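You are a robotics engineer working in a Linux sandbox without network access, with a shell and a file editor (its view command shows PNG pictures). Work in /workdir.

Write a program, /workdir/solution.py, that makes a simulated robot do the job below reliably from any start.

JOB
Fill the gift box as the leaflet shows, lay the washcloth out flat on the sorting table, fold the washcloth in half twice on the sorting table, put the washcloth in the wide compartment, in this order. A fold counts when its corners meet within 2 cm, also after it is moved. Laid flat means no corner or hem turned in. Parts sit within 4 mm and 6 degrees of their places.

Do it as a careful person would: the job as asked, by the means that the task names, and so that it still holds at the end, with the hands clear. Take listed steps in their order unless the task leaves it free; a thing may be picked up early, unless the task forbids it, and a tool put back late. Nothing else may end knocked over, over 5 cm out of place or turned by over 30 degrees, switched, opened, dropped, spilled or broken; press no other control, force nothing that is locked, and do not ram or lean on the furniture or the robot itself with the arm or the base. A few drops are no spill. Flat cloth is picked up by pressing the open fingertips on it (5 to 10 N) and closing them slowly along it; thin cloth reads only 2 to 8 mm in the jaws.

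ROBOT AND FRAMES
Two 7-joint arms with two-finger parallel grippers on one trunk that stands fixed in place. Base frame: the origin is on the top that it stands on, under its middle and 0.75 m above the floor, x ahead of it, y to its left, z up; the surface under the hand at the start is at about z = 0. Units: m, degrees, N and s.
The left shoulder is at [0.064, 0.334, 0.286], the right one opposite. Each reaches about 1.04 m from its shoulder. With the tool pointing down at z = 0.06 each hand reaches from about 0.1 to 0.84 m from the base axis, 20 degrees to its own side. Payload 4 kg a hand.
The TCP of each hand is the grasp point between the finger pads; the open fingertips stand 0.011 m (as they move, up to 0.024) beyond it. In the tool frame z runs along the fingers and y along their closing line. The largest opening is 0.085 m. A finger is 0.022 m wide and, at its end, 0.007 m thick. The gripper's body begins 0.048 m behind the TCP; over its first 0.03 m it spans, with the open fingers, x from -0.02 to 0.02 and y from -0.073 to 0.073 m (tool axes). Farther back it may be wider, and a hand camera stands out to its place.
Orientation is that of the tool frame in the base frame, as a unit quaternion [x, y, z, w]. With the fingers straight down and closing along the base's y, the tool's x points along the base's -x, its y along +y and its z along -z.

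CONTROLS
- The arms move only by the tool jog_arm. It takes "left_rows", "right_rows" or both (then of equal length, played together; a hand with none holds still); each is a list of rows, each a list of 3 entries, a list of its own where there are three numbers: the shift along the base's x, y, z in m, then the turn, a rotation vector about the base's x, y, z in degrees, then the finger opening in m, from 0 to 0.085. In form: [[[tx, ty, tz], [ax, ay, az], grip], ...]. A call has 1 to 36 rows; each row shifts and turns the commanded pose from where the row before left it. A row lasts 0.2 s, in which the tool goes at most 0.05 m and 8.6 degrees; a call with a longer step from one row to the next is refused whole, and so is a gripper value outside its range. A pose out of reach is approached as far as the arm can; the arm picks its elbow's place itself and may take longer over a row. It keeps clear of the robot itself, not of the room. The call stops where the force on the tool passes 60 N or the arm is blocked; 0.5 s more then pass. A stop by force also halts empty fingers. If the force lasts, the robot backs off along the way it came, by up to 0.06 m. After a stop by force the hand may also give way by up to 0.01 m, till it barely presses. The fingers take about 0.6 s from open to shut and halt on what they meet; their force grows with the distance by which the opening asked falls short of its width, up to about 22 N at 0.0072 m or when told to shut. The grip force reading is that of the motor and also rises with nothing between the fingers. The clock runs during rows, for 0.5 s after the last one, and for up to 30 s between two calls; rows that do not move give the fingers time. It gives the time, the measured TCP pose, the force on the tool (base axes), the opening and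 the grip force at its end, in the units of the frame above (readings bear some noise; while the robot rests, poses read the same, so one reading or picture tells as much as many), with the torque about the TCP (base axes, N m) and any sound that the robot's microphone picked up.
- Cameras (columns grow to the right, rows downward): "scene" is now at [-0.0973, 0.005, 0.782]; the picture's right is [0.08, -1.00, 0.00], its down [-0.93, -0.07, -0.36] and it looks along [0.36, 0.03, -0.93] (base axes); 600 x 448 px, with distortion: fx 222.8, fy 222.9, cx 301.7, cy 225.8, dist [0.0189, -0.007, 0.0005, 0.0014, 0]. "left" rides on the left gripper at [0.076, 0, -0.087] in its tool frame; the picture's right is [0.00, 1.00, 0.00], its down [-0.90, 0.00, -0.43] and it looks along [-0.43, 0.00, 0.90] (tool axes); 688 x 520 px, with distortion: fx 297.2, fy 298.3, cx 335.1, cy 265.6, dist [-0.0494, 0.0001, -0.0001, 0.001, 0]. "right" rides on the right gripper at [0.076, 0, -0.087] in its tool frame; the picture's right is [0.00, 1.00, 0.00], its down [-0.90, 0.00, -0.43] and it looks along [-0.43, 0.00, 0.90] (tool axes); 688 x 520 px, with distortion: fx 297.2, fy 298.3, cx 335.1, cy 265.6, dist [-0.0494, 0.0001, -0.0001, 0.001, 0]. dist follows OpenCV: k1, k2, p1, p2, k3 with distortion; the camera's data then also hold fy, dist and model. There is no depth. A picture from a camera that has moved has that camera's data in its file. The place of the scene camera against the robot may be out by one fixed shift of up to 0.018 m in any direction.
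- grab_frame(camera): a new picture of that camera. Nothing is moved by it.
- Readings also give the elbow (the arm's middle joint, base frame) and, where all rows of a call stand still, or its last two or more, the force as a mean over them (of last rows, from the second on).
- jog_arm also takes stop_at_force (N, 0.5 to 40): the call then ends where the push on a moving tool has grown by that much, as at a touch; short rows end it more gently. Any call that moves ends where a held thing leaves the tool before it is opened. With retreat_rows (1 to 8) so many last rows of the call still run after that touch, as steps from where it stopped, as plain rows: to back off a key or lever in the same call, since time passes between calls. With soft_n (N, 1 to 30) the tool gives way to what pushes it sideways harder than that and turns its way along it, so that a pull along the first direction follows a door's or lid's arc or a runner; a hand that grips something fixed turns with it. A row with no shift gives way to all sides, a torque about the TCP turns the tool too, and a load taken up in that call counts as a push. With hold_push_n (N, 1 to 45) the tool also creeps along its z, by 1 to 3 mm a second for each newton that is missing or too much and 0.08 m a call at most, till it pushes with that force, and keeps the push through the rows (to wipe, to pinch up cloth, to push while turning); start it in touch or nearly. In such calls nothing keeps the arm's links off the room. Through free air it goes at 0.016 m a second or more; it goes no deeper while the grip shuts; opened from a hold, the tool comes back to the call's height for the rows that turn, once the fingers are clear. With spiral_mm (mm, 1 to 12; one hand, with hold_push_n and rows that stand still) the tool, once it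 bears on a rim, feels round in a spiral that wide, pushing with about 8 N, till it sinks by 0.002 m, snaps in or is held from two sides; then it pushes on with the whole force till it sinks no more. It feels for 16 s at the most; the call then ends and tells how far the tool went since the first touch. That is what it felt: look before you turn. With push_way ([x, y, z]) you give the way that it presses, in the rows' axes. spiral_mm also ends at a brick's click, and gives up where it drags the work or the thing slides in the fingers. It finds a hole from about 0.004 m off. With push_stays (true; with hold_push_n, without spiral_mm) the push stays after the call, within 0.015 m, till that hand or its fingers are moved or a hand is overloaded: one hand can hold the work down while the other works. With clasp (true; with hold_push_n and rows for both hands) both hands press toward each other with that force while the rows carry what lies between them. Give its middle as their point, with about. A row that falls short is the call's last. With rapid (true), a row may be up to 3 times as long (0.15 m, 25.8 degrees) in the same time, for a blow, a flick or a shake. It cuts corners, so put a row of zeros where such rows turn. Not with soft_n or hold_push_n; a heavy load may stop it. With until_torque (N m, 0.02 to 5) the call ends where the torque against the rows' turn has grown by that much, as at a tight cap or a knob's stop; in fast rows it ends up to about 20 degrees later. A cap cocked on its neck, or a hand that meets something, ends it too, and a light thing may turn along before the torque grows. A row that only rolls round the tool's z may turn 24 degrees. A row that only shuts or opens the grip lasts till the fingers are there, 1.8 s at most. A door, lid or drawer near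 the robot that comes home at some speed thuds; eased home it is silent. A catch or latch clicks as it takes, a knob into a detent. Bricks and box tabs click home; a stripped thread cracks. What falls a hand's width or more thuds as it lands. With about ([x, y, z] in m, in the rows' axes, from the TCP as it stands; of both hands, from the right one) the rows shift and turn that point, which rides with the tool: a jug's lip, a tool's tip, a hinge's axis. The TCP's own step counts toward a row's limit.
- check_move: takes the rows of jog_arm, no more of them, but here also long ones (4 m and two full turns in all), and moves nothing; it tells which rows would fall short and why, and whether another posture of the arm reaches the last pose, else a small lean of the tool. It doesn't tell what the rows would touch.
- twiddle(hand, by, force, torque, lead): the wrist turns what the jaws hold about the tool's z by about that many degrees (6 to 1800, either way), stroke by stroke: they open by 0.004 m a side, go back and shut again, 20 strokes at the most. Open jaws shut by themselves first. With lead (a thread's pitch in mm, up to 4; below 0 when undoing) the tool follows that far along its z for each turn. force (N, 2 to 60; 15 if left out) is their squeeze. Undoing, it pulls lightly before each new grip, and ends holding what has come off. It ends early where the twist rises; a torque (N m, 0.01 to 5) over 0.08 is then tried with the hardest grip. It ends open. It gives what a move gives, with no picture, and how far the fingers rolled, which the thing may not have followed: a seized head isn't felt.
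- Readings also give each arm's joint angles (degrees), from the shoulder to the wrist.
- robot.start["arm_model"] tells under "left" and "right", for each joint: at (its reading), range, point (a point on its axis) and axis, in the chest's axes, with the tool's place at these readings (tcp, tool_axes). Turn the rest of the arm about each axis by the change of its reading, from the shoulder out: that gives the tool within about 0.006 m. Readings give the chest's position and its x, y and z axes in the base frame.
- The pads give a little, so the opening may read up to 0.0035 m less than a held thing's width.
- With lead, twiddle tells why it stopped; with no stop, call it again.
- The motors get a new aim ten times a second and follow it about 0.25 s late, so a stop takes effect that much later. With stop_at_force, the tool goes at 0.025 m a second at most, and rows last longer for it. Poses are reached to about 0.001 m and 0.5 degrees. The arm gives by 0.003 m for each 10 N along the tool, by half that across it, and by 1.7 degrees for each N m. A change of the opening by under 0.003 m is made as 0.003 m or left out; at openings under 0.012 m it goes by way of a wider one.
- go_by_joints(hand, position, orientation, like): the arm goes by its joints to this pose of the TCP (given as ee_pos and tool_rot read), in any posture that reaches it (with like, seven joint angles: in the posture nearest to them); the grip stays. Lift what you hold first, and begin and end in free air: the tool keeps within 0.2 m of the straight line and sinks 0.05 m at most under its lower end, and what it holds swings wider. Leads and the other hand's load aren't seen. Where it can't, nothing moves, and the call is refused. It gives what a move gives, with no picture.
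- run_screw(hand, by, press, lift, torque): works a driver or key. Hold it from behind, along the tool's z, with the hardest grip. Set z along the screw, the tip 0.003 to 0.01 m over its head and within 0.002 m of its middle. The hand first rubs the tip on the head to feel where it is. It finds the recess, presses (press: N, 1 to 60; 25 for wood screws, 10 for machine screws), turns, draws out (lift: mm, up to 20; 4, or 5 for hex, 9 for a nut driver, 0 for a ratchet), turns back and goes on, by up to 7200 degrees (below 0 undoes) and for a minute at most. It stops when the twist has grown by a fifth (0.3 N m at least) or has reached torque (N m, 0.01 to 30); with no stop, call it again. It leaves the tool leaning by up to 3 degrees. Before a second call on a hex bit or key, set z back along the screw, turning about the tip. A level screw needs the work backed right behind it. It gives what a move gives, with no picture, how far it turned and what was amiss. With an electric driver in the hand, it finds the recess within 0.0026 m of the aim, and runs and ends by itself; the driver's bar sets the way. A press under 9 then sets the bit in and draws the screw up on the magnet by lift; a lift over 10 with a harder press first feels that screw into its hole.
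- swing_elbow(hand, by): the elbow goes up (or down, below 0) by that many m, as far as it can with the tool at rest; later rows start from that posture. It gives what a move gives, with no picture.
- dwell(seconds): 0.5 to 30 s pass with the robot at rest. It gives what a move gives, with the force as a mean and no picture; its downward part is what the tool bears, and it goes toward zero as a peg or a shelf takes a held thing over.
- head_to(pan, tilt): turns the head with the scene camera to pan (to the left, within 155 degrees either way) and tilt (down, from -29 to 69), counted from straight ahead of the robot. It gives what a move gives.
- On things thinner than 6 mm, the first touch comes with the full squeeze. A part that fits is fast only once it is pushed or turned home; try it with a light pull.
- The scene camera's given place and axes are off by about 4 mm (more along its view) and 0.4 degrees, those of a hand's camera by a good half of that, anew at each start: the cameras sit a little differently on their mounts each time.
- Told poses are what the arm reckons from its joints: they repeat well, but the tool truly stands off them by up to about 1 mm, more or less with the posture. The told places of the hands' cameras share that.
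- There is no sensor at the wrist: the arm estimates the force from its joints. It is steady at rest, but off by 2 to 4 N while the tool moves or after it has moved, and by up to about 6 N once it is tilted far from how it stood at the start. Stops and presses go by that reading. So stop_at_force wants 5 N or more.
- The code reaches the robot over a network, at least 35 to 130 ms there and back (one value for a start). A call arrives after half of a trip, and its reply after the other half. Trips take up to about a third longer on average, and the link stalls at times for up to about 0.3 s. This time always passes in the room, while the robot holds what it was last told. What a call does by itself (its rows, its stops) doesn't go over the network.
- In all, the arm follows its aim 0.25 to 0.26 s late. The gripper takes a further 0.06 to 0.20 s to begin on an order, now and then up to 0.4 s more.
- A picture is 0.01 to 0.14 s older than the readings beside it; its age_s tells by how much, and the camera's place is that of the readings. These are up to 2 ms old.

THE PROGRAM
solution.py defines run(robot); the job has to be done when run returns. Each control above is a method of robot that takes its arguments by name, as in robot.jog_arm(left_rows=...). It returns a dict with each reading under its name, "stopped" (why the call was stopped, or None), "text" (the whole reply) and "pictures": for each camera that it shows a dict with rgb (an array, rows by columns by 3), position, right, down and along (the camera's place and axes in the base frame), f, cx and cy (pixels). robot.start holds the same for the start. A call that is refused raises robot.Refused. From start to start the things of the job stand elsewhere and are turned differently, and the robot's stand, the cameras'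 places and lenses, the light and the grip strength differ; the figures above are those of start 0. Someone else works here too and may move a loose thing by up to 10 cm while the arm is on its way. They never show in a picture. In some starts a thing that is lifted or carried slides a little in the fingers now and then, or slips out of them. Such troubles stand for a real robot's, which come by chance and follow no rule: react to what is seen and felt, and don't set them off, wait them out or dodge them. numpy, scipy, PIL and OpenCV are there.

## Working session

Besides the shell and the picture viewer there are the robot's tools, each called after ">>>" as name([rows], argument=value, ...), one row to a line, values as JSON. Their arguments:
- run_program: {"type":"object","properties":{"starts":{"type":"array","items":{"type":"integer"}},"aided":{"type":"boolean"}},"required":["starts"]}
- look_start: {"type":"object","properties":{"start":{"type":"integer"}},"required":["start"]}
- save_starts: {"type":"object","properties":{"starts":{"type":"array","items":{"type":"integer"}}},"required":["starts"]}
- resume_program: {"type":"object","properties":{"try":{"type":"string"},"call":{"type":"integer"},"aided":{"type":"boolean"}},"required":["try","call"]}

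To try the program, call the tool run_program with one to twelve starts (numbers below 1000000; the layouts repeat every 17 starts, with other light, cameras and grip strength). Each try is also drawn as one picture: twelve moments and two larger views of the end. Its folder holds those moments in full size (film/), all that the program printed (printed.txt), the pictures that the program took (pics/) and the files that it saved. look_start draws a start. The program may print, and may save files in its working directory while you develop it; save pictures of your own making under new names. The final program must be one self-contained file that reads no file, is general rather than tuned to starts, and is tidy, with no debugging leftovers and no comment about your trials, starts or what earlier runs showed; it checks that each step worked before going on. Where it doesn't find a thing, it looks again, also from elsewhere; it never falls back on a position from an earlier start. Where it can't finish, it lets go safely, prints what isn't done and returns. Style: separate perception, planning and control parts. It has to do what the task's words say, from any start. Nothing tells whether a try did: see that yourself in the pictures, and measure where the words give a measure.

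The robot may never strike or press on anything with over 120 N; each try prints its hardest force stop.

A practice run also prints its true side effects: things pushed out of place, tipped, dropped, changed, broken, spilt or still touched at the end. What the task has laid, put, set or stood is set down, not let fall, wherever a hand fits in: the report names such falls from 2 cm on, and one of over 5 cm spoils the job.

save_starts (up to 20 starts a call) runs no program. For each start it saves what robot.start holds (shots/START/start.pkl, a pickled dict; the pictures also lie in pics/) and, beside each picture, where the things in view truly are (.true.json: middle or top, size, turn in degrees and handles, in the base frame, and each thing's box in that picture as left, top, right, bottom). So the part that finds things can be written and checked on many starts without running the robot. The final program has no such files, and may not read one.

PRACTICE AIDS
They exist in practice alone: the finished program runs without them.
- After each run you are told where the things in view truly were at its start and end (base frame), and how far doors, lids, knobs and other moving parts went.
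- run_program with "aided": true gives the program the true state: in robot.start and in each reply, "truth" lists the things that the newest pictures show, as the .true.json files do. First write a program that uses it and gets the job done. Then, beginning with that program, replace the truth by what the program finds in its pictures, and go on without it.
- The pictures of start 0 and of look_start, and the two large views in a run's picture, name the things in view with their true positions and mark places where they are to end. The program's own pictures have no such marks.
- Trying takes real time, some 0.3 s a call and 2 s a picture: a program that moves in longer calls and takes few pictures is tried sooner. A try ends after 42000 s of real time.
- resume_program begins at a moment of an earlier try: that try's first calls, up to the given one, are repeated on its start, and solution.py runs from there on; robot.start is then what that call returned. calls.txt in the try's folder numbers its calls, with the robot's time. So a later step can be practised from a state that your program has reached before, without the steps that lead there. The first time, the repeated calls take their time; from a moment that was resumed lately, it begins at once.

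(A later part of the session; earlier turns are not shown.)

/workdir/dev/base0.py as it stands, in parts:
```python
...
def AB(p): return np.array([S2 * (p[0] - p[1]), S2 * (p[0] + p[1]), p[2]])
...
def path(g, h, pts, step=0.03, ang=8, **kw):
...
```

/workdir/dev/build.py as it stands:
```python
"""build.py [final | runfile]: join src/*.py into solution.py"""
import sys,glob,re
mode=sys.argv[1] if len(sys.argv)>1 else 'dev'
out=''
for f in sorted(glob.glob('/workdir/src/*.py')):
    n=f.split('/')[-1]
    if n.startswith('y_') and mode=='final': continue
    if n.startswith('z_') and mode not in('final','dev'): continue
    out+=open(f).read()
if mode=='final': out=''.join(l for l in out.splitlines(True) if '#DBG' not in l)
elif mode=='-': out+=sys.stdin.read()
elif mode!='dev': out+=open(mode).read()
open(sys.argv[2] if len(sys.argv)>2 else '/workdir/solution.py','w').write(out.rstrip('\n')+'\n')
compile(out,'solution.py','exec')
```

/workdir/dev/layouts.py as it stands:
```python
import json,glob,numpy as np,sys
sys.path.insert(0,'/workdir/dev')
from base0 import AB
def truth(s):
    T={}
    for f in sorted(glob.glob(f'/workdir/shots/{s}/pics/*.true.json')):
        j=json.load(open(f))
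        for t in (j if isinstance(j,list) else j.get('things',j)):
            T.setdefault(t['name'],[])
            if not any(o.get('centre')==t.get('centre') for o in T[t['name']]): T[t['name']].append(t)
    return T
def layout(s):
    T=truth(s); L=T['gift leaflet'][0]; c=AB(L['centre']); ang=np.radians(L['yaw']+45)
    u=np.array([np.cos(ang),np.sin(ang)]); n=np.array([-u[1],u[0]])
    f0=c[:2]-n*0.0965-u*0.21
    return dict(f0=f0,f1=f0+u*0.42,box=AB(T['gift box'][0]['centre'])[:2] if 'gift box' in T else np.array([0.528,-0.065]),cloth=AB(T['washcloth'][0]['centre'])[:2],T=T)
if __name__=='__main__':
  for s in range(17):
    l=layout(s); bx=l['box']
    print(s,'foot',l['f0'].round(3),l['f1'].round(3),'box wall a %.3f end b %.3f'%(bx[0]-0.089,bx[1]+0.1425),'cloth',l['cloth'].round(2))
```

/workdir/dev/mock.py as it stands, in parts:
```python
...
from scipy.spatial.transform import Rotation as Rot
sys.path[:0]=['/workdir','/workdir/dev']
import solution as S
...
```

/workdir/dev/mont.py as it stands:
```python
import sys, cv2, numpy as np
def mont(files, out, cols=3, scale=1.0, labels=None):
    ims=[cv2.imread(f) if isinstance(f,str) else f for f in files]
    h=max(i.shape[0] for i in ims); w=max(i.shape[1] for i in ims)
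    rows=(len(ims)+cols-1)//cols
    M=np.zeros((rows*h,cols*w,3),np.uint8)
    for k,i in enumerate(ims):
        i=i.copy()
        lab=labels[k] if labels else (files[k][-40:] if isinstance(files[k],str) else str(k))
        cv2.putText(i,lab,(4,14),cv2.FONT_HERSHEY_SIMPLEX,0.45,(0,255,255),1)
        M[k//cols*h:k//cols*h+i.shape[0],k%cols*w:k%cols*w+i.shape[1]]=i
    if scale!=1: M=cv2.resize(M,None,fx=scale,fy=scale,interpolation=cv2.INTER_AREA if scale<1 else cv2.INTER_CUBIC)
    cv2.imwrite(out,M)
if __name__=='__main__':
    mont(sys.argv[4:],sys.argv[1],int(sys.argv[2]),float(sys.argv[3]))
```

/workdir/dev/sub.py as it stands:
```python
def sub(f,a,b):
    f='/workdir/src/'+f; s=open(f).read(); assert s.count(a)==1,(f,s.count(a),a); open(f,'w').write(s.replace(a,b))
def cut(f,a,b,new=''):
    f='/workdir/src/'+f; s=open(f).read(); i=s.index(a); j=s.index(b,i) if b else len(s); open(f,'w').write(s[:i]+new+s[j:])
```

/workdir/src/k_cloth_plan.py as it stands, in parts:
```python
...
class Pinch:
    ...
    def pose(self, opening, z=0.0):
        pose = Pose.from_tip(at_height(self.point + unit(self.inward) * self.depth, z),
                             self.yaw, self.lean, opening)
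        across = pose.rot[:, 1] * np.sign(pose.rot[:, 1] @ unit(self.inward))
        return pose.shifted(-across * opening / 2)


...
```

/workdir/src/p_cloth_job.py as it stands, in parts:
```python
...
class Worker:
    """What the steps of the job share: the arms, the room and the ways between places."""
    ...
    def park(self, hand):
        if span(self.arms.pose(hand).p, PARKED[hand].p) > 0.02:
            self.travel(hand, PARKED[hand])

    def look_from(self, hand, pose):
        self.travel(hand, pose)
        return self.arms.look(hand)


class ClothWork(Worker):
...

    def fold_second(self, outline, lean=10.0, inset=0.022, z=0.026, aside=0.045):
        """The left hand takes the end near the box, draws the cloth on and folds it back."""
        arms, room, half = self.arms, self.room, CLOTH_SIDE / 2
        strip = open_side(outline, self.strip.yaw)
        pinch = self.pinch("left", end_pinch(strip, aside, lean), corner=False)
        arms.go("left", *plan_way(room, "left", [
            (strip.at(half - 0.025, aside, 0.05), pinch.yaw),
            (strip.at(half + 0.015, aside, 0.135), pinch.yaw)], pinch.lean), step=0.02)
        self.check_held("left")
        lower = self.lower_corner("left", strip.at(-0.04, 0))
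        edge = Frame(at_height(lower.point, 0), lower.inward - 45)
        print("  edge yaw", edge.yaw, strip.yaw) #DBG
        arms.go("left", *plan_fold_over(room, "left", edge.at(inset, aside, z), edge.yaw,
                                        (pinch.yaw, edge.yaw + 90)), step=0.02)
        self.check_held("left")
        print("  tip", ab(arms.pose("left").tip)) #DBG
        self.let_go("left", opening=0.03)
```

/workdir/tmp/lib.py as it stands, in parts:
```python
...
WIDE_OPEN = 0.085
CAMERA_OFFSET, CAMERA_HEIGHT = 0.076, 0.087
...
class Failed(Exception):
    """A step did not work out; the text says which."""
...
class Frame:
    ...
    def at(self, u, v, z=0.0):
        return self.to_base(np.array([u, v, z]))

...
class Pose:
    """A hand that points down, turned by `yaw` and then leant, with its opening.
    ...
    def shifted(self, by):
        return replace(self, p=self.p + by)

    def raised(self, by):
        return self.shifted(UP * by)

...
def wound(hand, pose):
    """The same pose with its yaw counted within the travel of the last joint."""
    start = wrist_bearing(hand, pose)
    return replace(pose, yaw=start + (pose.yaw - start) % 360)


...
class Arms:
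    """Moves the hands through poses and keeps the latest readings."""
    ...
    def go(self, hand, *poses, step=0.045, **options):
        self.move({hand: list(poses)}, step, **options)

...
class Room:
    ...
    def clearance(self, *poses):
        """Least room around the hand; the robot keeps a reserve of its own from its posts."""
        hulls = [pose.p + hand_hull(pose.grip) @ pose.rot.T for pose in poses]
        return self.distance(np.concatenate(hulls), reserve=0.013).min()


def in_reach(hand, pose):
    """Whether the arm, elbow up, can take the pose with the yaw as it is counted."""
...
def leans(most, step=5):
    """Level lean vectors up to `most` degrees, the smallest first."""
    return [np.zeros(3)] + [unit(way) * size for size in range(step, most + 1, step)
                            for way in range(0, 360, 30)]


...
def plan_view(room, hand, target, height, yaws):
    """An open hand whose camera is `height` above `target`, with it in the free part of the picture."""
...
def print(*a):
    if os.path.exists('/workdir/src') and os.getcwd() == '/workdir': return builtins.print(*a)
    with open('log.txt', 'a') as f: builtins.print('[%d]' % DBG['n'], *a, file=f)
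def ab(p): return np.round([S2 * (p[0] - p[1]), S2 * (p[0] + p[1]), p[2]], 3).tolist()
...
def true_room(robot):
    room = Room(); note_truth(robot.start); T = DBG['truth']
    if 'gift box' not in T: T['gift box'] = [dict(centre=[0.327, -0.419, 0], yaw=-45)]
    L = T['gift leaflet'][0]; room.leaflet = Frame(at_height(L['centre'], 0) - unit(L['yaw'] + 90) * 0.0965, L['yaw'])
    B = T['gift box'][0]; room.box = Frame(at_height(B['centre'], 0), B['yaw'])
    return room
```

>>> resume_program(try="034_start0", call=81, aided=true)

```text
start 0: the program ran to its end; ended at 225 s after 39 calls; force stops 0; side effects: none; picture: runs/038_start0/film.png
truly, at the start (base frame, m): long strip middle [0.566, -0.481, 0.028], turned -45.0 degrees; short strip middle [0.495, -0.552, 0.028], turned -45.0 degrees; short strip middle [0.53, -0.516, 0.028], turned -45.0 degrees; pink jar middle [0.453, -0.598, 0.04], turned -7.0 degrees; yellow jar middle [0.417, -0.744, 0.037], turned 25.0 degrees; green jar middle [0.4, -0.544, 0.04], turned -32.0 degrees; purple jar middle [0.346, -0.598, 0.04], turned -107.0 degrees; orange jar middle [0.539, -0.68, 0.037], turned 95.0 degrees; blue jar middle [0.4, -0.651, 0.04], turned -82.0 degrees; washcloth middle [0.089, -0.157, 0.021], its own corners [[0.121, -0.195, 0.003], [0.082, -0.085, 0.005], [0.023, -0.172, 0.03], [0.092, -0.267, 0.003]], 28% lying open; sorting table top [0.362, -0.189, 0.0], turned -45.0 degrees; wide compartment top [0.365, -0.381, 0.01], turned -45.0 degrees; gift leaflet middle [0.389, -0.051, 0.133], turned -35.0 degrees; gift board middle [0.407, -0.499, 0.01], turned -45.0 degrees; gift box middle [0.327, -0.419, 0.031], turned -45.0 degrees; teal t-shirt middle [0.606, -0.788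, 0.037], its own corners (two of the hem, then the upper outer ends) [[0.662, -0.845, 0.002], [0.602, -0.801, 0.001], [0.638, -0.688, 0.001], [0.586, -0.885, 0.001]], the middle of its top edge [0.556, -0.72, 0.005], 19% lying open
truly, at the end (base frame, m): long strip middle [0.566, -0.481, 0.028], turned -45.0 degrees; short strip middle [0.495, -0.552, 0.028], turned -45.0 degrees; short strip middle [0.53, -0.516, 0.028], turned -45.0 degrees; pink jar middle [0.453, -0.598, 0.04], turned -7.0 degrees; yellow jar middle [0.417, -0.744, 0.037], turned 25.0 degrees; green jar middle [0.4, -0.544, 0.04], turned -32.0 degrees; purple jar middle [0.346, -0.598, 0.04], turned -107.0 degrees; orange jar middle [0.539, -0.68, 0.037], turned 95.0 degrees; blue jar middle [0.4, -0.651, 0.04], turned -82.0 degrees; washcloth middle [0.193, -0.177, 0.013], its own corners [[0.109, -0.172, 0.008], [0.113, -0.173, 0.003], [0.105, -0.168, 0.028], [0.096, -0.158, 0.014]], 28% lying open; sorting table top [0.362, -0.189, 0.0], turned -45.0 degrees; wide compartment top [0.365, -0.381, 0.01], turned -45.0 degrees; gift leaflet middle [0.411, -0.028, 0.133], turned -39.0 degrees; left drawer of the table middle [0.027, -0.1, -0.095], slid to 0.0 (shut 0.0, open 0.31); gift box middle [0.327, -0.419, 0.031], turned -45.0 degrees; gift board middle [0.407, -0.499, 0.01], turned -45.0 degrees
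truly, parts that move: left drawer of the table slides from 0 (shut) to 310 (open) mm: 0 at the start, 0 to 0 on the way, 0 at the end
```

```bash
cd /workdir && cat runs/038_start0/log.txt && python3 dev/mont.py tmp/m.jpg 4 0.55 runs/038_start0/v003.png $(ls runs/038_start0/o*.jpg | tail -9 | sed -n '1p;4,9p')
```

```text
[0]   strip [0.218, -0.031, 0.0] [0.03  0.021 0.029]
[1] ('open 1.00 top 0.012', [[0.095, 0.129, 0.003], [0.107, -0.133, 0.007], [0.374, -0.122, 0.003], [0.354, 0.141, 0.012]])
[1] clear 0.05268040178822362
[2] touch 172.0 [0.206, 0.002, 0.005] op 0.0852 F [-2.1  0.6  2.6] ('open 1.00 top 0.012', [[0.095, 0.129, 0.003], [0.107, -0.133, 0.007], [0.374, -0.122, 0.003], [0.354, 0.141, 0.012]])
[3] slid 174.4 [0.178, 0.001, 0.004] op 0.0852 F [ 4.6 -2.9  3.7] ('open 1.00 top 0.012', [[0.071, 0.129, 0.003], [0.083, -0.135, 0.007], [0.347, -0.122, 0.003], [0.327, 0.139, 0.012]])
[4] ('open 1.00 top 0.012', [[0.069, 0.131, 0.003], [0.081, -0.134, 0.007], [0.345, -0.123, 0.003], [0.326, 0.139, 0.012]]) True
[5]   pinched left z 0.0052 op 0.0032 gf 22.0 lean [0. 0. 0.] c0:28mm
[6]   pinched right z 0.0046 op 0.0029 gf 22.1 lean [ 0. -0.  0.] c3:24mm
[7]    lower left [0.103, -0.049, 0.004] expected [0.086, -0.038, 0.0] flaw 0.2 c1:5mm
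[8]    lower right [0.372, -0.023, 0.004] expected [0.35, -0.024, 0.0] flaw 0.5 c2:3mm
[8]   tips [[0.108, -0.028, 0.016], [0.343, -0.005, 0.016]]
[9]   rect [0.2866 0.14  ] [[0.375, -0.019], [0.368, 0.117], [0.084, 0.087], [0.097, -0.047]] ('gap3d 0.016 xy 0.011 top 0.020', [[0.103, -0.046, 0.017], [0.105, -0.045, 0.007], [0.371, -0.02, 0.003], [0.36, -0.022, 0.014]])
[10]   pinched left z 0.0081 op 0.0079 gf 6.5 lean [-0.  0.  0.] c3:49mm
[11]    lower left [0.199, -0.045, 0.004] expected [0.196, -0.037, 0.0] flaw 0.2 c0:10mm
[11]   edge yaw -47.39369076729257 -39.32096721297525
[11]   tip [0.228, -0.001, 0.026]
[12]   rect [0.1562 0.1454] [[0.33, -0.063], [0.338, 0.077], [0.194, 0.097], [0.175, -0.045]] ('gap3d 0.027 xy 0.022 top 0.036', [[0.199, -0.045, 0.008], [0.202, -0.042, 0.003], [0.193, -0.045, 0.028], [0.18, -0.044, 0.014]])
```

View /workdir/tmp/m.jpg

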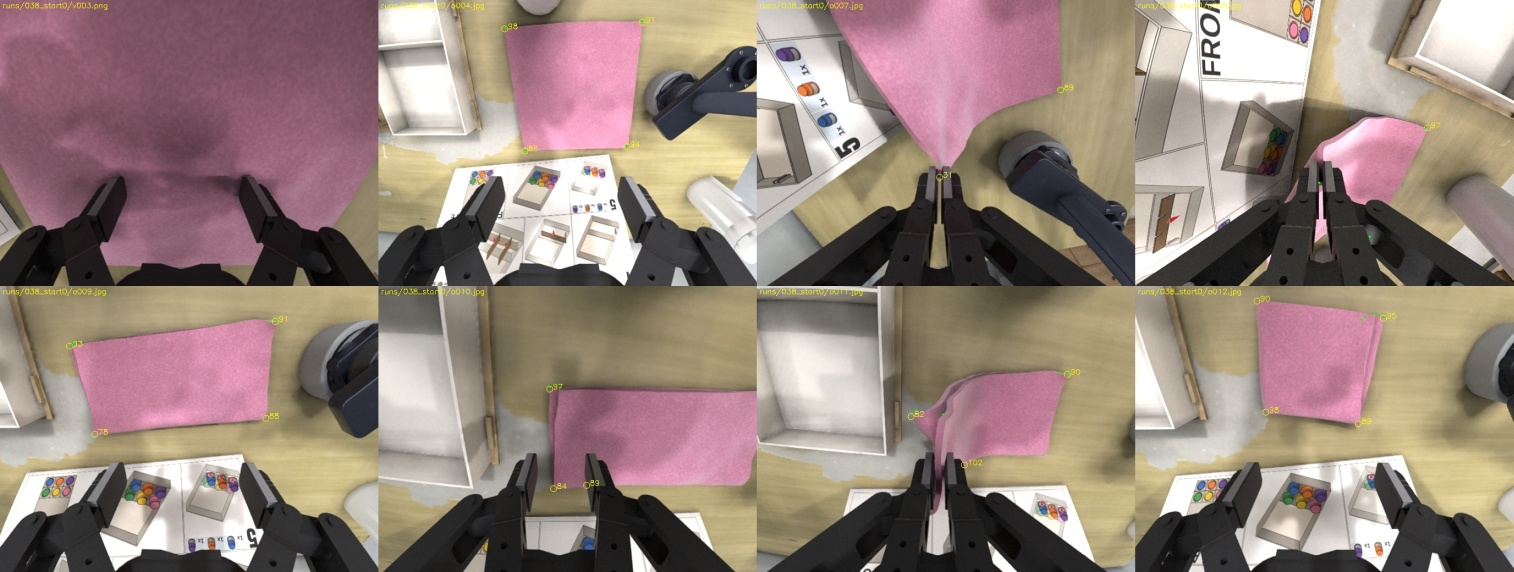

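```bash
cd /workdir && cat > tmp/ed.py <<'E'
import sys; sys.path.insert(0,'/workdir/dev')
from sub import *
sub('p_cloth_job.py','lean=10.0, inset=0.022, z=0.026','lean=10.0, inset=0.041, z=0.026')
E
python3 tmp/ed.py; ls runs/002_start1/*.png; python3 dev/mont.py tmp/m.jpg 2 1.0 runs/002_start1/{box_a,box_b,strips_a,strips_b}.png; python3 - <<'E'
import pickle,numpy as np,sys
sys.path.insert(0,'/workdir/dev')
from base0 import AB
for n in 'box_a box_b strips_a strips_b leaf0 leaf1 leaf2 leaf3 leaf4'.split():
    p=pickle.load(open(f'/workdir/runs/002_start1/{n}.pkl','rb'))
    print(n,list(p.keys()) if n=='box_a' else '',np.round(AB(p['position']),3),np.round(AB(p['along']),2))
E
```

```text
runs/002_start1/box_a.png
runs/002_start1/box_b.png
runs/002_start1/cloth.png
runs/002_start1/film.png
runs/002_start1/leaf0.png
runs/002_start1/leaf1.png
runs/002_start1/leaf2.png
runs/002_start1/leaf3.png
runs/002_start1/leaf4.png
runs/002_start1/sc0.png
runs/002_start1/sc1.png
runs/002_start1/strips_a.png
runs/002_start1/strips_b.png
box_a ['position', 'right', 'down', 'along', 'f', 'cx', 'cy', 'fy', 'dist', 'model', 'age_s', 'rgb', 'truth'] [ 0.523 -0.161  0.227] [-0.    0.43 -0.9 ]
box_b  [ 0.531 -0.195  0.177] [ 0.    0.43 -0.9 ]
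strips_a  [ 0.743 -0.083  0.246] [-0.    0.43 -0.9 ]
strips_b  [ 0.727 -0.055  0.177] [ 0.    0.43 -0.9 ]
leaf0  [0.373 0.001 0.357] [ 0.03  0.73 -0.68]
leaf1  [0.477 0.076 0.323] [ 0.04  0.73 -0.68]
leaf2  [0.475 0.077 0.243] [ 0.04  0.73 -0.68]
leaf3  [0.316 0.07  0.326] [ 0.04  0.73 -0.68]
leaf4  [0.315 0.07  0.247] [ 0.04  0.73 -0.68]
```

View /workdir/tmp/m.jpg

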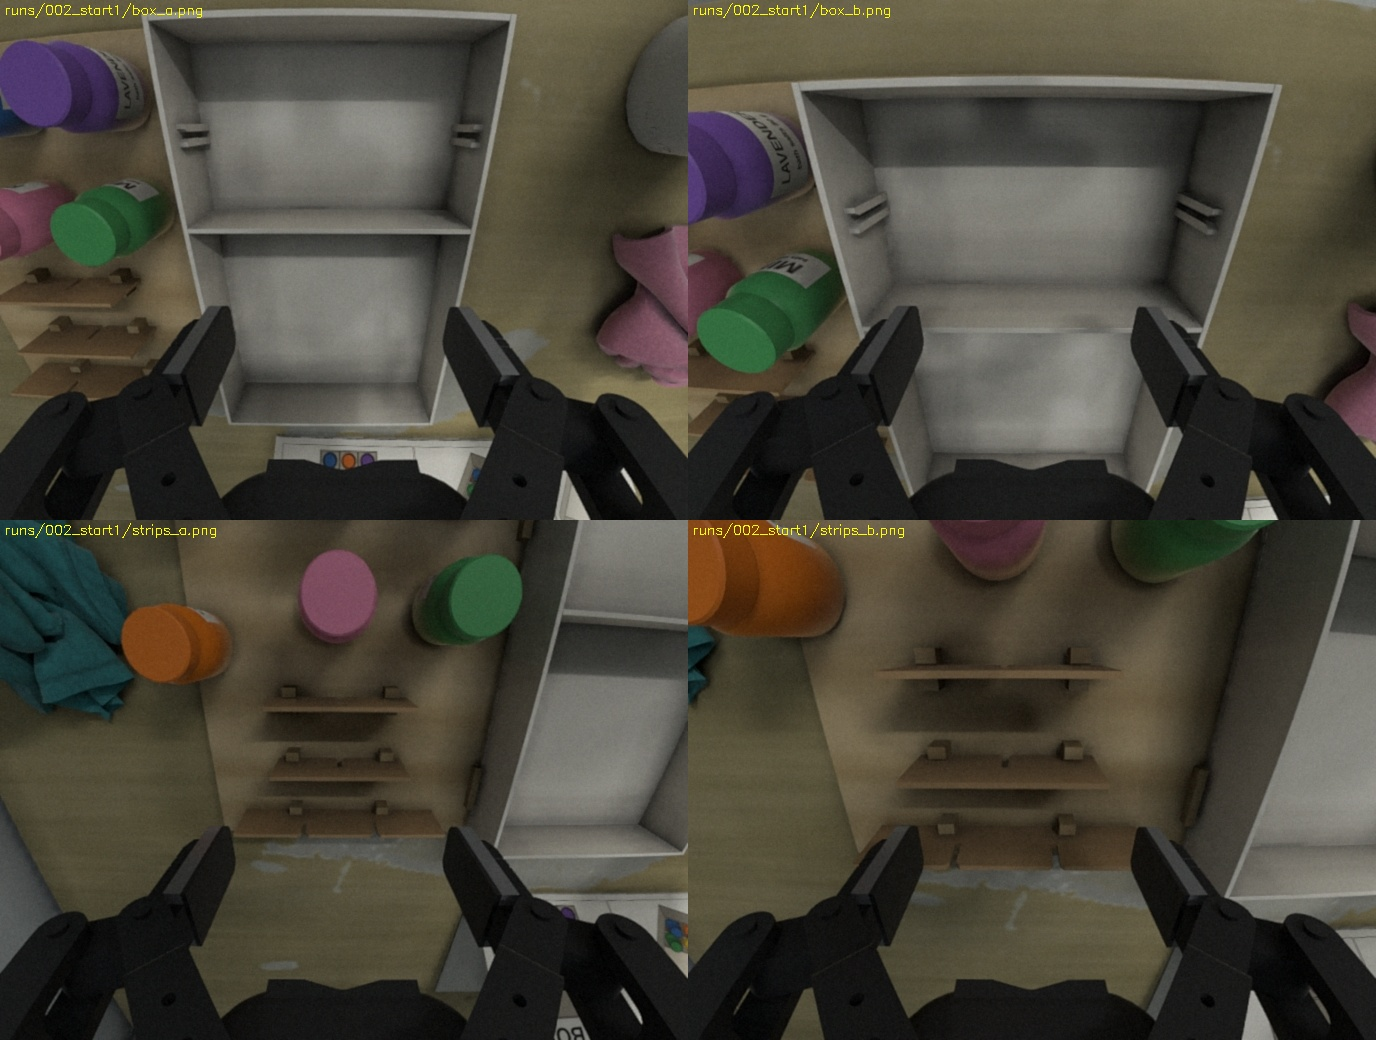

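```bash
cd /workdir && python3 dev/mont.py tmp/m.jpg 2 1.0 runs/002_start1/{leaf0,leaf2}.png; cat tmp/t3.py >/dev/null; python3 - <<'E'
import sys; sys.path.insert(0,'/workdir/dev')
from layouts import *
import numpy as np
for s in range(17):
    T=truth(s); B=layout(s)['box']
    def r(t): 
        c=AB(t['centre']); return '(%4.0f %4.0f%s)'%((c[0]-B[0])*1000,(c[1]-B[1])*1000,' t%d'%t['tilt'] if t.get('tilt',0)>1 else '')
    print(s,*[n[0]+(r(T[n+' jar'][0]) if n+' jar' in T else '(    -    )') for n in 'green pink orange purple blue yellow'.split()], 'L',*[r(t) for t in T.get('long strip',[])], 'box yaw',T['gift box'][0]['yaw'] if 'gift box' in T else '')
E
```

```text
0 g( 140  -37) p( 216  -37) o( 334  -35 t14) p( 140 -113) b( 216 -112) y( 293 -166 t12) L ( 213  125) box yaw -45.0
1 g( 140  -37) p( 216  -37) o( 314  -14) p( 140 -113) b( 216 -112) y( 288 -135) L ( 213  125) box yaw -45.0
2 g( 140  -37) p( 215  -37) o( 315  -56) p( 139 -112) b( 214 -112) y( 313 -132) L ( 212  126) box yaw -45.0
3 g( 140  -37) p( 215  -37) o( 290  -37) p( 140 -113) b( 215 -113) y( 317 -161 t16) L ( 212  124) box yaw -45.0
4 g( 140  -37) p( 216  -37) o( 291  -37) p( 134 -136) b( 215 -113) y( 290 -113) L ( 212  124) box yaw -45.0
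5 g( 140  -37) p( 216  -37) o( 291  -37) p( 140 -113) b( 216 -112) y( 295 -138) L ( 213  125) box yaw -45.0
6 g( 139  -37) p( 214  -37) o( 290  -37) p( 140 -113) b( 215 -113) y( 309 -111) L ( 212  124) box yaw -45.0
7 g( 139  -37) p( 214  -37) o( 321  -49) p( 140 -113) b( 215 -113) y( 315 -145) L ( 212  124) box yaw -45.0
8 g( 140  -37) p( 216  -37) o( 291  -37) p( 140 -113) b( 216 -112) y( 291 -112) L ( 213  125) box yaw -45.0
9 g( 139  -37) p( 214  -37) o( 290  -37) p( 140 -113) b( 215 -113) y( 333 -112 t16) L ( 212  124) box yaw -45.0
10 g( 132  -28) p( 214  -37) o( 300  -21) p( 140 -113) b( 215 -113) y( 307 -163 t14) L ( 212  124) box yaw -45.0
11 g( 140  -37) p( 214  -37) o( 306  -27) p( 140 -112) b( 215 -112) y( 290 -112) L ( 212  125) box yaw 
12 g( 140  -37) p( 216  -37) o( 291  -37) p( 140 -113) b( 216 -112) y( 309 -145) L ( 213  125) box yaw -45.0
13 g( 140  -37) p( 216  -37) o( 291  -37) p( 140 -113) b( 216 -112) y( 318 -126) L ( 213  125) box yaw -45.0
14 g( 129  -42) p( 204  -40) o( 291  -37) p( 140 -113) b( 216 -112) y( 335 -140 t15) L ( 213  125) box yaw -45.0
15 g( 140  -37) p( 216  -37) o( 291  -37) p( 140 -113) b( 216 -112) y( 316 -118) L ( 213  125) box yaw -45.0
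16 g( 140  -37) p( 214  -37) o( 318  -17) p( 148 -140) b( 224 -141) y( 306 -144) L ( 212  125) box yaw 
```

View /workdir/tmp/m.jpg

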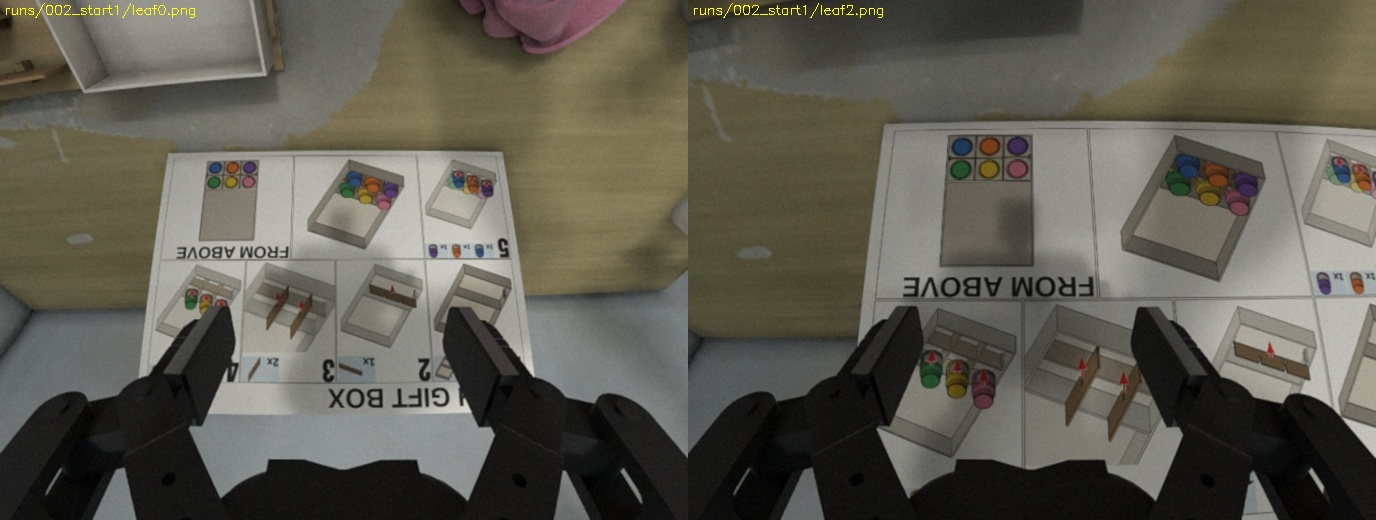

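```bash
cd /workdir && cat > tmp/e9.py <<'E'

def aim(room, hand, camera_at, yaw, lean=(0, 0, 0)):
    for extra in leans(40):
        q = Pose(np.zeros(3), yaw, extra + lean, WIDE_OPEN)
        q = wound(hand, q.shifted(camera_at - q.rot @ [CAMERA_OFFSET, 0, -CAMERA_HEIGHT]))
        if in_reach(hand, q) and room.clearance(q) > 0.02: return q
    raise Failed('aim')
def run(robot):
    arms = Arms(robot); room = true_room(robot); w = Worker(arms, room); B = room.box
    arms.go('left', arms.pose('left').raised(0.36 - arms.pose('left').p[2]))
    def shot(name, hand, q):
        try:
            w.look_from(hand, q); print(name, ab(q.p), q.yaw, np.round(q.lean), arms.reading['t'])
        except Failed as e: print(name, 'FAILED', e)
    shot('R1', 'right', plan_view(room, 'right', np.array([0.38, -0.5, 0]), 0.45, [45]))
    shot('R2', 'right', plan_view(room, 'right', B.at(0.02, -0.05, 0.056), 0.2, [45]))
    shot('R3', 'right', plan_view(room, 'right', B.at(0.02, -0.05, 0.056), 0.17, [135]))
    shot('R4', 'right', plan_view(room, 'right', B.at(0.02, -0.05, 0.056), 0.2, [225]))
    shot('R5', 'right', plan_view(room, 'right', B.at(0.22, -0.06, 0.05), 0.24, [225]))
    shot('R6', 'right', plan_view(room, 'right', B.at(0.22, 0.06, 0.05), 0.2, [135]))
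    shot('R7', 'right', aim(room, 'right', B.at(0.213, 0.074, 0.2), 135))
    shot('R8', 'right', aim(room, 'right', B.at(0.3, -0.1, 0.25), 135))
    w.park('right')
    shot('L1', 'left', plan_view(room, 'left', np.array([0.3, -0.13, 0]), 0.5, [225]))
    shot('L2', 'left', plan_view(room, 'left', room.leaflet.at(0.1, 0.0, 0.04), 0.27, [225]))
    shot('L3', 'left', plan_view(room, 'left', B.at(0, 0.03, 0.056), 0.24, [135, 225]))
E
python3 dev/build.py tmp/e9.py && python3 dev/mock.py 3
```

```text
28.900000000000006
[1] R1 [0.622, -0.072, 0.363] 45.0 [0. 0. 0.] 2.4
[2] R2 [0.498, -0.117, 0.169] 45.0 [0. 0. 0.] 4.1
[3] R3 [0.451, -0.17, 0.142] 135.0 [0. 5. 0.] 7.0
[4] R4 [0.498, -0.213, 0.169] 225.0 [0. 0. 0.] 9.9
[5] R5 [0.698, -0.217, 0.203] 225.0 [0. 0. 0.] 11.4
[6] R6 [0.65, -0.055, 0.163] 135.0 [0. 0. 0.] 14.3
[7] R7 [0.615, -0.041, 0.113] 135.0 [0. 0. 0.] 15.2
[8] R8 [0.702, -0.215, 0.163] 135.0 [0. 0. 0.] 16.7
[9] L1 [0.304, 0.114, 0.413] 225.0 [0. 0. 0.] 24.3
[10] L2 [0.449, 0.098, 0.223] 225.0 [0. 0. 0.] 26.0
[11] L3 [0.426, -0.075, 0.206] 135.0 [-0. -5.  0.] 28.9
```

>>> run_program(starts=[0,3,27,48,67,77], aided=true)

```text
start 0: the program ran to its end; ended at 34 s after 24 calls; force stops 0; side effects: none; picture: runs/039_start0/film.png
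truly, at the start (base frame, m): long strip middle [0.566, -0.481, 0.028], turned -45.0 degrees; short strip middle [0.495, -0.552, 0.028], turned -45.0 degrees; short strip middle [0.53, -0.516, 0.028], turned -45.0 degrees; pink jar middle [0.453, -0.598, 0.04], turned -7.0 degrees; yellow jar middle [0.417, -0.744, 0.037], turned 25.0 degrees; green jar middle [0.4, -0.544, 0.04], turned -32.0 degrees; purple jar middle [0.346, -0.598, 0.04], turned -107.0 degrees; orange jar middle [0.539, -0.68, 0.037], turned 95.0 degrees; blue jar middle [0.4, -0.651, 0.04], turned -82.0 degrees; washcloth middle [0.089, -0.157, 0.021], its own corners [[0.121, -0.195, 0.003], [0.082, -0.085, 0.005], [0.023, -0.172, 0.03], [0.092, -0.267, 0.003]], 28% lying open; sorting table top [0.362, -0.189, 0.0], turned -45.0 degrees; wide compartment top [0.365, -0.381, 0.01], turned -45.0 degrees; gift leaflet middle [0.389, -0.051, 0.133], turned -35.0 degrees; gift board middle [0.407, -0.499, 0.01], turned -45.0 degrees; gift box middle [0.327, -0.419, 0.031], turned -45.0 degrees; teal t-shirt middle [0.606, -0.788, 0.037], its own corners (two of the hem, then the upper outer ends) [[0.662, -0.845, 0.002], [0.602, -0.801, 0.001], [0.638, -0.688, 0.001], [0.586, -0.885, 0.001]], the middle of its top edge [0.556, -0.72, 0.005], 19% lying open
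truly, at the end (base frame, m): long strip middle [0.566, -0.481, 0.028], turned -45.0 degrees; short strip middle [0.495, -0.552, 0.028], turned -45.0 degrees; short strip middle [0.53, -0.516, 0.028], turned -45.0 degrees; pink jar middle [0.453, -0.598, 0.04], turned -7.0 degrees; yellow jar middle [0.417, -0.744, 0.037], turned 25.0 degrees; green jar middle [0.4, -0.544, 0.04], turned -32.0 degrees; purple jar middle [0.346, -0.598, 0.04], turned -107.0 degrees; orange jar middle [0.539, -0.68, 0.037], turned 95.0 degrees; blue jar middle [0.4, -0.651, 0.04], turned -82.0 degrees; washcloth middle [0.089, -0.157, 0.021], its own corners [[0.121, -0.195, 0.003], [0.082, -0.085, 0.005], [0.023, -0.172, 0.03], [0.092, -0.267, 0.003]], 28% lying open; sorting table top [0.362, -0.189, 0.0], turned -45.0 degrees; wide compartment top [0.365, -0.381, 0.01], turned -45.0 degrees; gift box middle [0.327, -0.419, 0.031], turned -45.0 degrees; gift board middle [0.407, -0.499, 0.01], turned -45.0 degrees; gift leaflet middle [0.389, -0.051, 0.133], turned -35.0 degrees; right drawer of the table middle [0.451, -0.525, -0.095], slid to 0.0 (shut 0.0, open 0.31)
truly, parts that move: right drawer of the table slides from 0 (shut) to 310 (open) mm: 0 at the start, 0 to 0 on the way, 0 at the end

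start 3: the program ran to its end; ended at 32 s after 24 calls; force stops 0; side effects: none; picture: runs/039_start3/film.png
truly, at the start (base frame, m): long strip middle [0.495, -0.481, 0.028], turned -45.0 degrees; short strip middle [0.424, -0.551, 0.028], turned -45.0 degrees; short strip middle [0.46, -0.516, 0.028], turned -45.0 degrees; pink jar middle [0.383, -0.597, 0.04], turned -7.0 degrees; yellow jar middle [0.367, -0.757, 0.038], turned -60.0 degrees; green jar middle [0.33, -0.544, 0.04], turned -32.0 degrees; purple jar middle [0.276, -0.598, 0.04], turned -107.0 degrees; orange jar middle [0.436, -0.65, 0.04], turned 18.0 degrees; blue jar middle [0.329, -0.651, 0.04], turned -82.0 degrees; washcloth middle [-0.035, -0.178, 0.021], its own corners [[0.001, -0.212, 0.003], [-0.044, -0.108, 0.005], [-0.097, -0.195, 0.03], [-0.029, -0.287, 0.003]], 28% lying open; sorting table top [0.292, -0.189, 0.0], turned -45.0 degrees; wide compartment top [0.295, -0.381, 0.01], turned -45.0 degrees; gift leaflet middle [0.433, -0.083, 0.133], turned -54.0 degrees; teal t-shirt middle [0.536, -0.788, 0.037], its own corners (two of the hem, then the upper outer ends) [[0.592, -0.845, 0.002], [0.532, -0.801, 0.001], [0.567, -0.688, 0.001], [0.515, -0.885, 0.001]], the middle of its top edge [0.486, -0.72, 0.005], 19% lying open; gift board middle [0.336, -0.498, 0.01], turned -45.0 degrees; gift box middle [0.257, -0.419, 0.031], turned -45.0 degrees
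truly, at the end (base frame, m): long strip middle [0.495, -0.481, 0.028], turned -45.0 degrees; short strip middle [0.424, -0.551, 0.028], turned -45.0 degrees; short strip middle [0.46, -0.516, 0.028], turned -45.0 degrees; pink jar middle [0.383, -0.597, 0.04], turned -7.0 degrees; yellow jar middle [0.367, -0.757, 0.038], turned -60.0 degrees; green jar middle [0.33, -0.544, 0.04], turned -32.0 degrees; purple jar middle [0.276, -0.598, 0.04], turned -107.0 degrees; orange jar middle [0.436, -0.65, 0.04], turned 18.0 degrees; blue jar middle [0.329, -0.651, 0.04], turned -82.0 degrees; washcloth middle [-0.035, -0.178, 0.021], its own corners [[0.001, -0.212, 0.003], [-0.044, -0.108, 0.005], [-0.097, -0.195, 0.03], [-0.029, -0.287, 0.003]], 28% lying open; sorting table top [0.292, -0.189, 0.0], turned -45.0 degrees; wide compartment top [0.295, -0.381, 0.01], turned -45.0 degrees; gift box middle [0.257, -0.419, 0.031], turned -45.0 degrees; gift board middle [0.336, -0.498, 0.01], turned -45.0 degrees; gift leaflet middle [0.433, -0.083, 0.133], turned -54.0 degrees; teal t-shirt middle [0.536, -0.788, 0.037], its own corners (two of the hem, then the upper outer ends) [[0.592, -0.845, 0.002], [0.532, -0.801, 0.001], [0.567, -0.688, 0.001], [0.515, -0.885, 0.001]], the middle of its top edge [0.486, -0.72, 0.005], 19% lying open

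start 27: the program ran to its end; ended at 34 s after 24 calls; force stops 0; side effects: none; picture: runs/039_start27/film.png
truly, at the start (base frame, m): long strip middle [0.566, -0.481, 0.028], turned -45.0 degrees; short strip middle [0.495, -0.551, 0.028], turned -45.0 degrees; short strip middle [0.531, -0.516, 0.028], turned -45.0 degrees; pink jar middle [0.453, -0.597, 0.04], turned -7.0 degrees; yellow jar middle [0.43, -0.751, 0.037], turned -131.0 degrees; green jar middle [0.401, -0.532, 0.04], turned 62.0 degrees; purple jar middle [0.347, -0.598, 0.04], turned -107.0 degrees; orange jar middle [0.525, -0.646, 0.04], turned -172.0 degrees; blue jar middle [0.4, -0.651, 0.04], turned -82.0 degrees; washcloth middle [0.131, -0.104, 0.022], its own corners [[0.163, -0.136, 0.003], [0.133, -0.027, 0.007], [0.06, -0.112, 0.032], [0.133, -0.212, 0.003]], 28% lying open; sorting table top [0.362, -0.189, 0.0], turned -45.0 degrees; wide compartment top [0.365, -0.381, 0.01], turned -45.0 degrees; gift leaflet middle [0.436, -0.08, 0.133], turned -58.0 degrees; gift box middle [0.328, -0.419, 0.031], turned -45.0 degrees; gift board middle [0.407, -0.498, 0.01], turned -45.0 degrees
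truly, at the end (base frame, m): long strip middle [0.566, -0.481, 0.028], turned -45.0 degrees; short strip middle [0.495, -0.551, 0.028], turned -45.0 degrees; short strip middle [0.531, -0.516, 0.028], turned -45.0 degrees; pink jar middle [0.453, -0.597, 0.04], turned -7.0 degrees; yellow jar middle [0.43, -0.751, 0.037], turned -131.0 degrees; green jar middle [0.401, -0.532, 0.04], turned 62.0 degrees; purple jar middle [0.347, -0.598, 0.04], turned -107.0 degrees; orange jar middle [0.525, -0.646, 0.04], turned -172.0 degrees; blue jar middle [0.4, -0.651, 0.04], turned -82.0 degrees; washcloth middle [0.131, -0.104, 0.022], its own corners [[0.163, -0.136, 0.003], [0.133, -0.027, 0.007], [0.06, -0.112, 0.032], [0.133, -0.212, 0.003]], 28% lying open; sorting table top [0.362, -0.189, 0.0], turned -45.0 degrees; wide compartment top [0.365, -0.381, 0.01], turned -45.0 degrees; gift box middle [0.328, -0.419, 0.031], turned -45.0 degrees; gift board middle [0.407, -0.498, 0.01], turned -45.0 degrees; gift leaflet middle [0.436, -0.08, 0.133], turned -58.0 degrees; right drawer of the table middle [0.451, -0.525, -0.095], slid to 0.0 (shut 0.0, open 0.31)
truly, parts that move: right drawer of the table slides from 0 (shut) to 310 (open) mm: 0 at the start, 0 to 0 on the way, 0 at the end

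start 48: the program ran to its end; ended at 36 s after 24 calls; force stops 0; side effects: none; picture: runs/039_start48/film.png
truly, at the start (base frame, m): long strip middle [0.566, -0.481, 0.028], turned -45.0 degrees; short strip middle [0.495, -0.552, 0.028], turned -45.0 degrees; short strip middle [0.53, -0.516, 0.028], turned -45.0 degrees; pink jar middle [0.443, -0.591, 0.04], turned -44.0 degrees; yellow jar middle [0.465, -0.755, 0.037], turned -105.0 degrees; green jar middle [0.388, -0.54, 0.04], turned 52.0 degrees; purple jar middle [0.346, -0.598, 0.04], turned -107.0 degrees; orange jar middle [0.506, -0.651, 0.04], turned 17.0 degrees; blue jar middle [0.4, -0.651, 0.04], turned -83.0 degrees; washcloth middle [0.119, -0.148, 0.022], its own corners [[0.148, -0.187, 0.003], [0.133, -0.07, 0.007], [0.044, -0.151, 0.035], [0.115, -0.256, 0.003]], 30% lying open; sorting table top [0.362, -0.189, 0.0], turned -45.0 degrees; wide compartment top [0.365, -0.381, 0.01], turned -45.0 degrees; gift leaflet middle [0.446, -0.11, 0.133], turned -56.0 degrees; gift box middle [0.327, -0.419, 0.031], turned -45.0 degrees; gift board middle [0.407, -0.499, 0.01], turned -45.0 degrees
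truly, at the end (base frame, m): long strip middle [0.566, -0.481, 0.028], turned -45.0 degrees; short strip middle [0.495, -0.552, 0.028], turned -45.0 degrees; short strip middle [0.53, -0.516, 0.028], turned -45.0 degrees; pink jar middle [0.443, -0.591, 0.04], turned -44.0 degrees; yellow jar middle [0.465, -0.755, 0.037], turned -105.0 degrees; green jar middle [0.388, -0.54, 0.04], turned 52.0 degrees; purple jar middle [0.346, -0.598, 0.04], turned -107.0 degrees; orange jar middle [0.506, -0.651, 0.04], turned 17.0 degrees; blue jar middle [0.4, -0.651, 0.04], turned -83.0 degrees; washcloth middle [0.119, -0.148, 0.022], its own corners [[0.148, -0.187, 0.003], [0.133, -0.07, 0.007], [0.044, -0.151, 0.035], [0.115, -0.256, 0.003]], 30% lying open; sorting table top [0.362, -0.189, 0.0], turned -45.0 degrees; wide compartment top [0.365, -0.381, 0.01], turned -45.0 degrees; gift box middle [0.327, -0.419, 0.031], turned -45.0 degrees; gift board middle [0.407, -0.499, 0.01], turned -45.0 degrees; gift leaflet middle [0.446, -0.11, 0.133], turned -56.0 degrees; right drawer of the table middle [0.451, -0.525, -0.095], slid to 0.0 (shut 0.0, open 0.31)
truly, parts that move: right drawer of the table slides from 0 (shut) to 310 (open) mm: 0 at the start, 0 to 0 on the way, 0 at the end

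start 67: the program ran to its end; ended at 34 s after 24 calls; force stops 0; side effects: none; picture: runs/039_start67/film.png
truly, at the start (base frame, m): long strip middle [0.566, -0.481, 0.028], turned -45.0 degrees; short strip middle [0.495, -0.551, 0.028], turned -45.0 degrees; short strip middle [0.531, -0.516, 0.028], turned -45.0 degrees; pink jar middle [0.453, -0.597, 0.04], turned -7.0 degrees; yellow jar middle [0.442, -0.737, 0.04], turned -15.0 degrees; green jar middle [0.4, -0.544, 0.04], turned -32.0 degrees; purple jar middle [0.333, -0.623, 0.04], turned -76.0 degrees; orange jar middle [0.54, -0.656, 0.04], turned 41.0 degrees; blue jar middle [0.386, -0.677, 0.04], turned 130.0 degrees; washcloth middle [0.128, -0.146, 0.021], its own corners [[0.155, -0.189, 0.003], [0.143, -0.074, 0.003], [0.061, -0.136, 0.031], [0.096, -0.255, 0.003]], 29% lying open; sorting table top [0.362, -0.189, 0.0], turned -45.0 degrees; wide compartment top [0.365, -0.381, 0.01], turned -45.0 degrees; gift leaflet middle [0.407, -0.04, 0.133], turned -58.0 degrees; gift box middle [0.328, -0.419, 0.031], turned -45.0 degrees; gift board middle [0.407, -0.498, 0.01], turned -45.0 degrees
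truly, at the end (base frame, m): long strip middle [0.566, -0.481, 0.028], turned -45.0 degrees; short strip middle [0.495, -0.551, 0.028], turned -45.0 degrees; short strip middle [0.531, -0.516, 0.028], turned -45.0 degrees; pink jar middle [0.453, -0.597, 0.04], turned -7.0 degrees; yellow jar middle [0.442, -0.737, 0.04], turned -15.0 degrees; green jar middle [0.4, -0.544, 0.04], turned -32.0 degrees; purple jar middle [0.333, -0.623, 0.04], turned -76.0 degrees; orange jar middle [0.54, -0.656, 0.04], turned 41.0 degrees; blue jar middle [0.386, -0.677, 0.04], turned 130.0 degrees; washcloth middle [0.128, -0.146, 0.021], its own corners [[0.155, -0.189, 0.003], [0.143, -0.074, 0.003], [0.061, -0.136, 0.031], [0.096, -0.255, 0.003]], 29% lying open; sorting table top [0.362, -0.189, 0.0], turned -45.0 degrees; wide compartment top [0.365, -0.381, 0.01], turned -45.0 degrees; gift box middle [0.328, -0.419, 0.031], turned -45.0 degrees; gift board middle [0.407, -0.498, 0.01], turned -45.0 degrees; gift leaflet middle [0.407, -0.04, 0.133], turned -58.0 degrees; right drawer of the table middle [0.451, -0.525, -0.095], slid to 0.0 (shut 0.0, open 0.31)
truly, parts that move: right drawer of the table slides from 0 (shut) to 310 (open) mm: 0 at the start, 0 to 0 on the way, 0 at the end

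start 77: the program ran to its end; ended at 35 s after 24 calls; force stops 0; side effects: none; picture: runs/039_start77/film.png
truly, at the start (base frame, m): long strip middle [0.566, -0.481, 0.028], turned -45.0 degrees; short strip middle [0.495, -0.551, 0.028], turned -45.0 degrees; short strip middle [0.531, -0.516, 0.028], turned -45.0 degrees; pink jar middle [0.453, -0.597, 0.04], turned -7.0 degrees; yellow jar middle [0.484, -0.734, 0.038], turned 150.0 degrees; green jar middle [0.4, -0.544, 0.04], turned -32.0 degrees; purple jar middle [0.347, -0.598, 0.04], turned -107.0 degrees; orange jar middle [0.507, -0.65, 0.04], turned 18.0 degrees; blue jar middle [0.4, -0.651, 0.04], turned -82.0 degrees; washcloth middle [0.15, -0.12, 0.019], its own corners [[0.178, -0.162, 0.003], [0.169, -0.047, 0.003], [0.058, -0.013, 0.023], [0.115, -0.224, 0.003]], 36% lying open; sorting table top [0.362, -0.189, 0.0], turned -45.0 degrees; wide compartment top [0.365, -0.381, 0.01], turned -45.0 degrees; gift leaflet middle [0.383, -0.046, 0.133], turned -49.0 degrees; gift board middle [0.407, -0.498, 0.01], turned -45.0 degrees; gift box middle [0.328, -0.419, 0.031], turned -45.0 degrees
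truly, at the end (base frame, m): long strip middle [0.566, -0.481, 0.028], turned -45.0 degrees; short strip middle [0.495, -0.551, 0.028], turned -45.0 degrees; short strip middle [0.531, -0.516, 0.028], turned -45.0 degrees; pink jar middle [0.453, -0.597, 0.04], turned -7.0 degrees; yellow jar middle [0.484, -0.734, 0.038], turned 150.0 degrees; green jar middle [0.4, -0.544, 0.04], turned -32.0 degrees; purple jar middle [0.347, -0.598, 0.04], turned -107.0 degrees; orange jar middle [0.507, -0.65, 0.04], turned 18.0 degrees; blue jar middle [0.4, -0.651, 0.04], turned -82.0 degrees; washcloth middle [0.15, -0.12, 0.019], its own corners [[0.178, -0.162, 0.003], [0.169, -0.047, 0.003], [0.058, -0.013, 0.023], [0.115, -0.224, 0.003]], 36% lying open; sorting table top [0.362, -0.189, 0.0], turned -45.0 degrees; wide compartment top [0.365, -0.381, 0.01], turned -45.0 degrees; gift box middle [0.328, -0.419, 0.031], turned -45.0 degrees; gift board middle [0.407, -0.498, 0.01], turned -45.0 degrees; gift leaflet middle [0.383, -0.046, 0.133], turned -49.0 degrees; right drawer of the table middle [0.451, -0.525, -0.095], slid to 0.0 (shut 0.0, open 0.31)
truly, parts that move: right drawer of the table slides from 0 (shut) to 310 (open) mm: 0 at the start, 0 to 0 on the way, 0 at the end
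```

```bash
cd /workdir && cat runs/039_start3/log.txt | cut -c1-120; grep -h FAILED runs/039*/log.txt; python3 dev/mont.py tmp/m.jpg 4 0.58 runs/039_start48/v0{01,02,03,04,05,06,07,08,09,10,11}.png; python3 - <<'E'
import pickle
p=pickle.load(open('/workdir/runs/039_start48/v001.pkl','rb'))
for t in p['truth']: print({k:v for k,v in t.items() if k in('name','size','tilt','centre','top')})
E
```

```text
[1] R1 [0.622, -0.072, 0.363] 45.0 [0. 0. 0.] 2.5
[2] R2 [0.498, -0.117, 0.169] 45.0 [0. 0. 0.] 4.5
[3] R3 [0.451, -0.17, 0.142] 135.0 [0. 5. 0.] 7.5
[4] R4 [0.498, -0.213, 0.169] 225.0 [0. 0. 0.] 10.5
[5] R5 [0.698, -0.217, 0.203] 225.0 [0. 0. 0.] 12.2
[6] R6 [0.65, -0.055, 0.163] 135.0 [0. 0. 0.] 15.2
[7] R7 [0.615, -0.041, 0.113] 135.0 [0. 0. 0.] 16.3
[8] R8 [0.702, -0.215, 0.163] 135.0 [0. 0. 0.] 18.6
[9] L1 [0.304, 0.114, 0.413] 225.0 [0. 0. 0.] 27.1
[10] L2 [0.449, 0.098, 0.223] 225.0 [0. 0. 0.] 29.1
[11] L3 [0.426, -0.075, 0.206] 135.0 [-0. -5.  0.] 32.1
{'name': 'long strip', 'centre': [0.566, -0.481, 0.028], 'size': [0.17, 0.003, 0.04], 'tilt': 0}
{'name': 'short strip', 'centre': [0.495, -0.552, 0.028], 'size': [0.102, 0.003, 0.04], 'tilt': 0}
{'name': 'short strip', 'centre': [0.53, -0.516, 0.028], 'size': [0.102, 0.003, 0.04], 'tilt': 0}
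{'name': 'pink jar', 'centre': [0.443, -0.591, 0.04], 'size': [0.045, 0.045, 0.067], 'tilt': 0}
{'name': 'yellow jar', 'centre': [0.465, -0.755, 0.037], 'size': [0.045, 0.045, 0.067], 'tilt': 15}
{'name': 'green jar', 'centre': [0.388, -0.54, 0.04], 'size': [0.045, 0.045, 0.067], 'tilt': 0}
{'name': 'purple jar', 'centre': [0.346, -0.598, 0.04], 'size': [0.045, 0.045, 0.067], 'tilt': 0}
{'name': 'orange jar', 'centre': [0.506, -0.651, 0.04], 'size': [0.045, 0.045, 0.067], 'tilt': 0}
{'name': 'blue jar', 'centre': [0.4, -0.651, 0.04], 'size': [0.045, 0.045, 0.067], 'tilt': 0}
{'name': 'washcloth', 'centre': [0.119, -0.148, 0.022]}
{'name': 'sorting table', 'top': [0.362, -0.189, 0.0], 'size': [1.34, 0.715]}
{'name': 'wide compartment', 'top': [0.365, -0.381, 0.01], 'size': [0.17, 0.17]}
{'name': 'gift leaflet', 'centre': [0.446, -0.11, 0.133], 'size': [0.42, 0.193, 0.265], 'tilt': 0}
{'name': 'gift box', 'centre': [0.327, -0.419, 0.031], 'size': [0.178, 0.285, 0.05], 'tilt': 0}
{'name': 'gift board', 'centre': [0.407, -0.499, 0.01], 'size': [0.42, 0.3, 0.02], 'tilt': 0}
```

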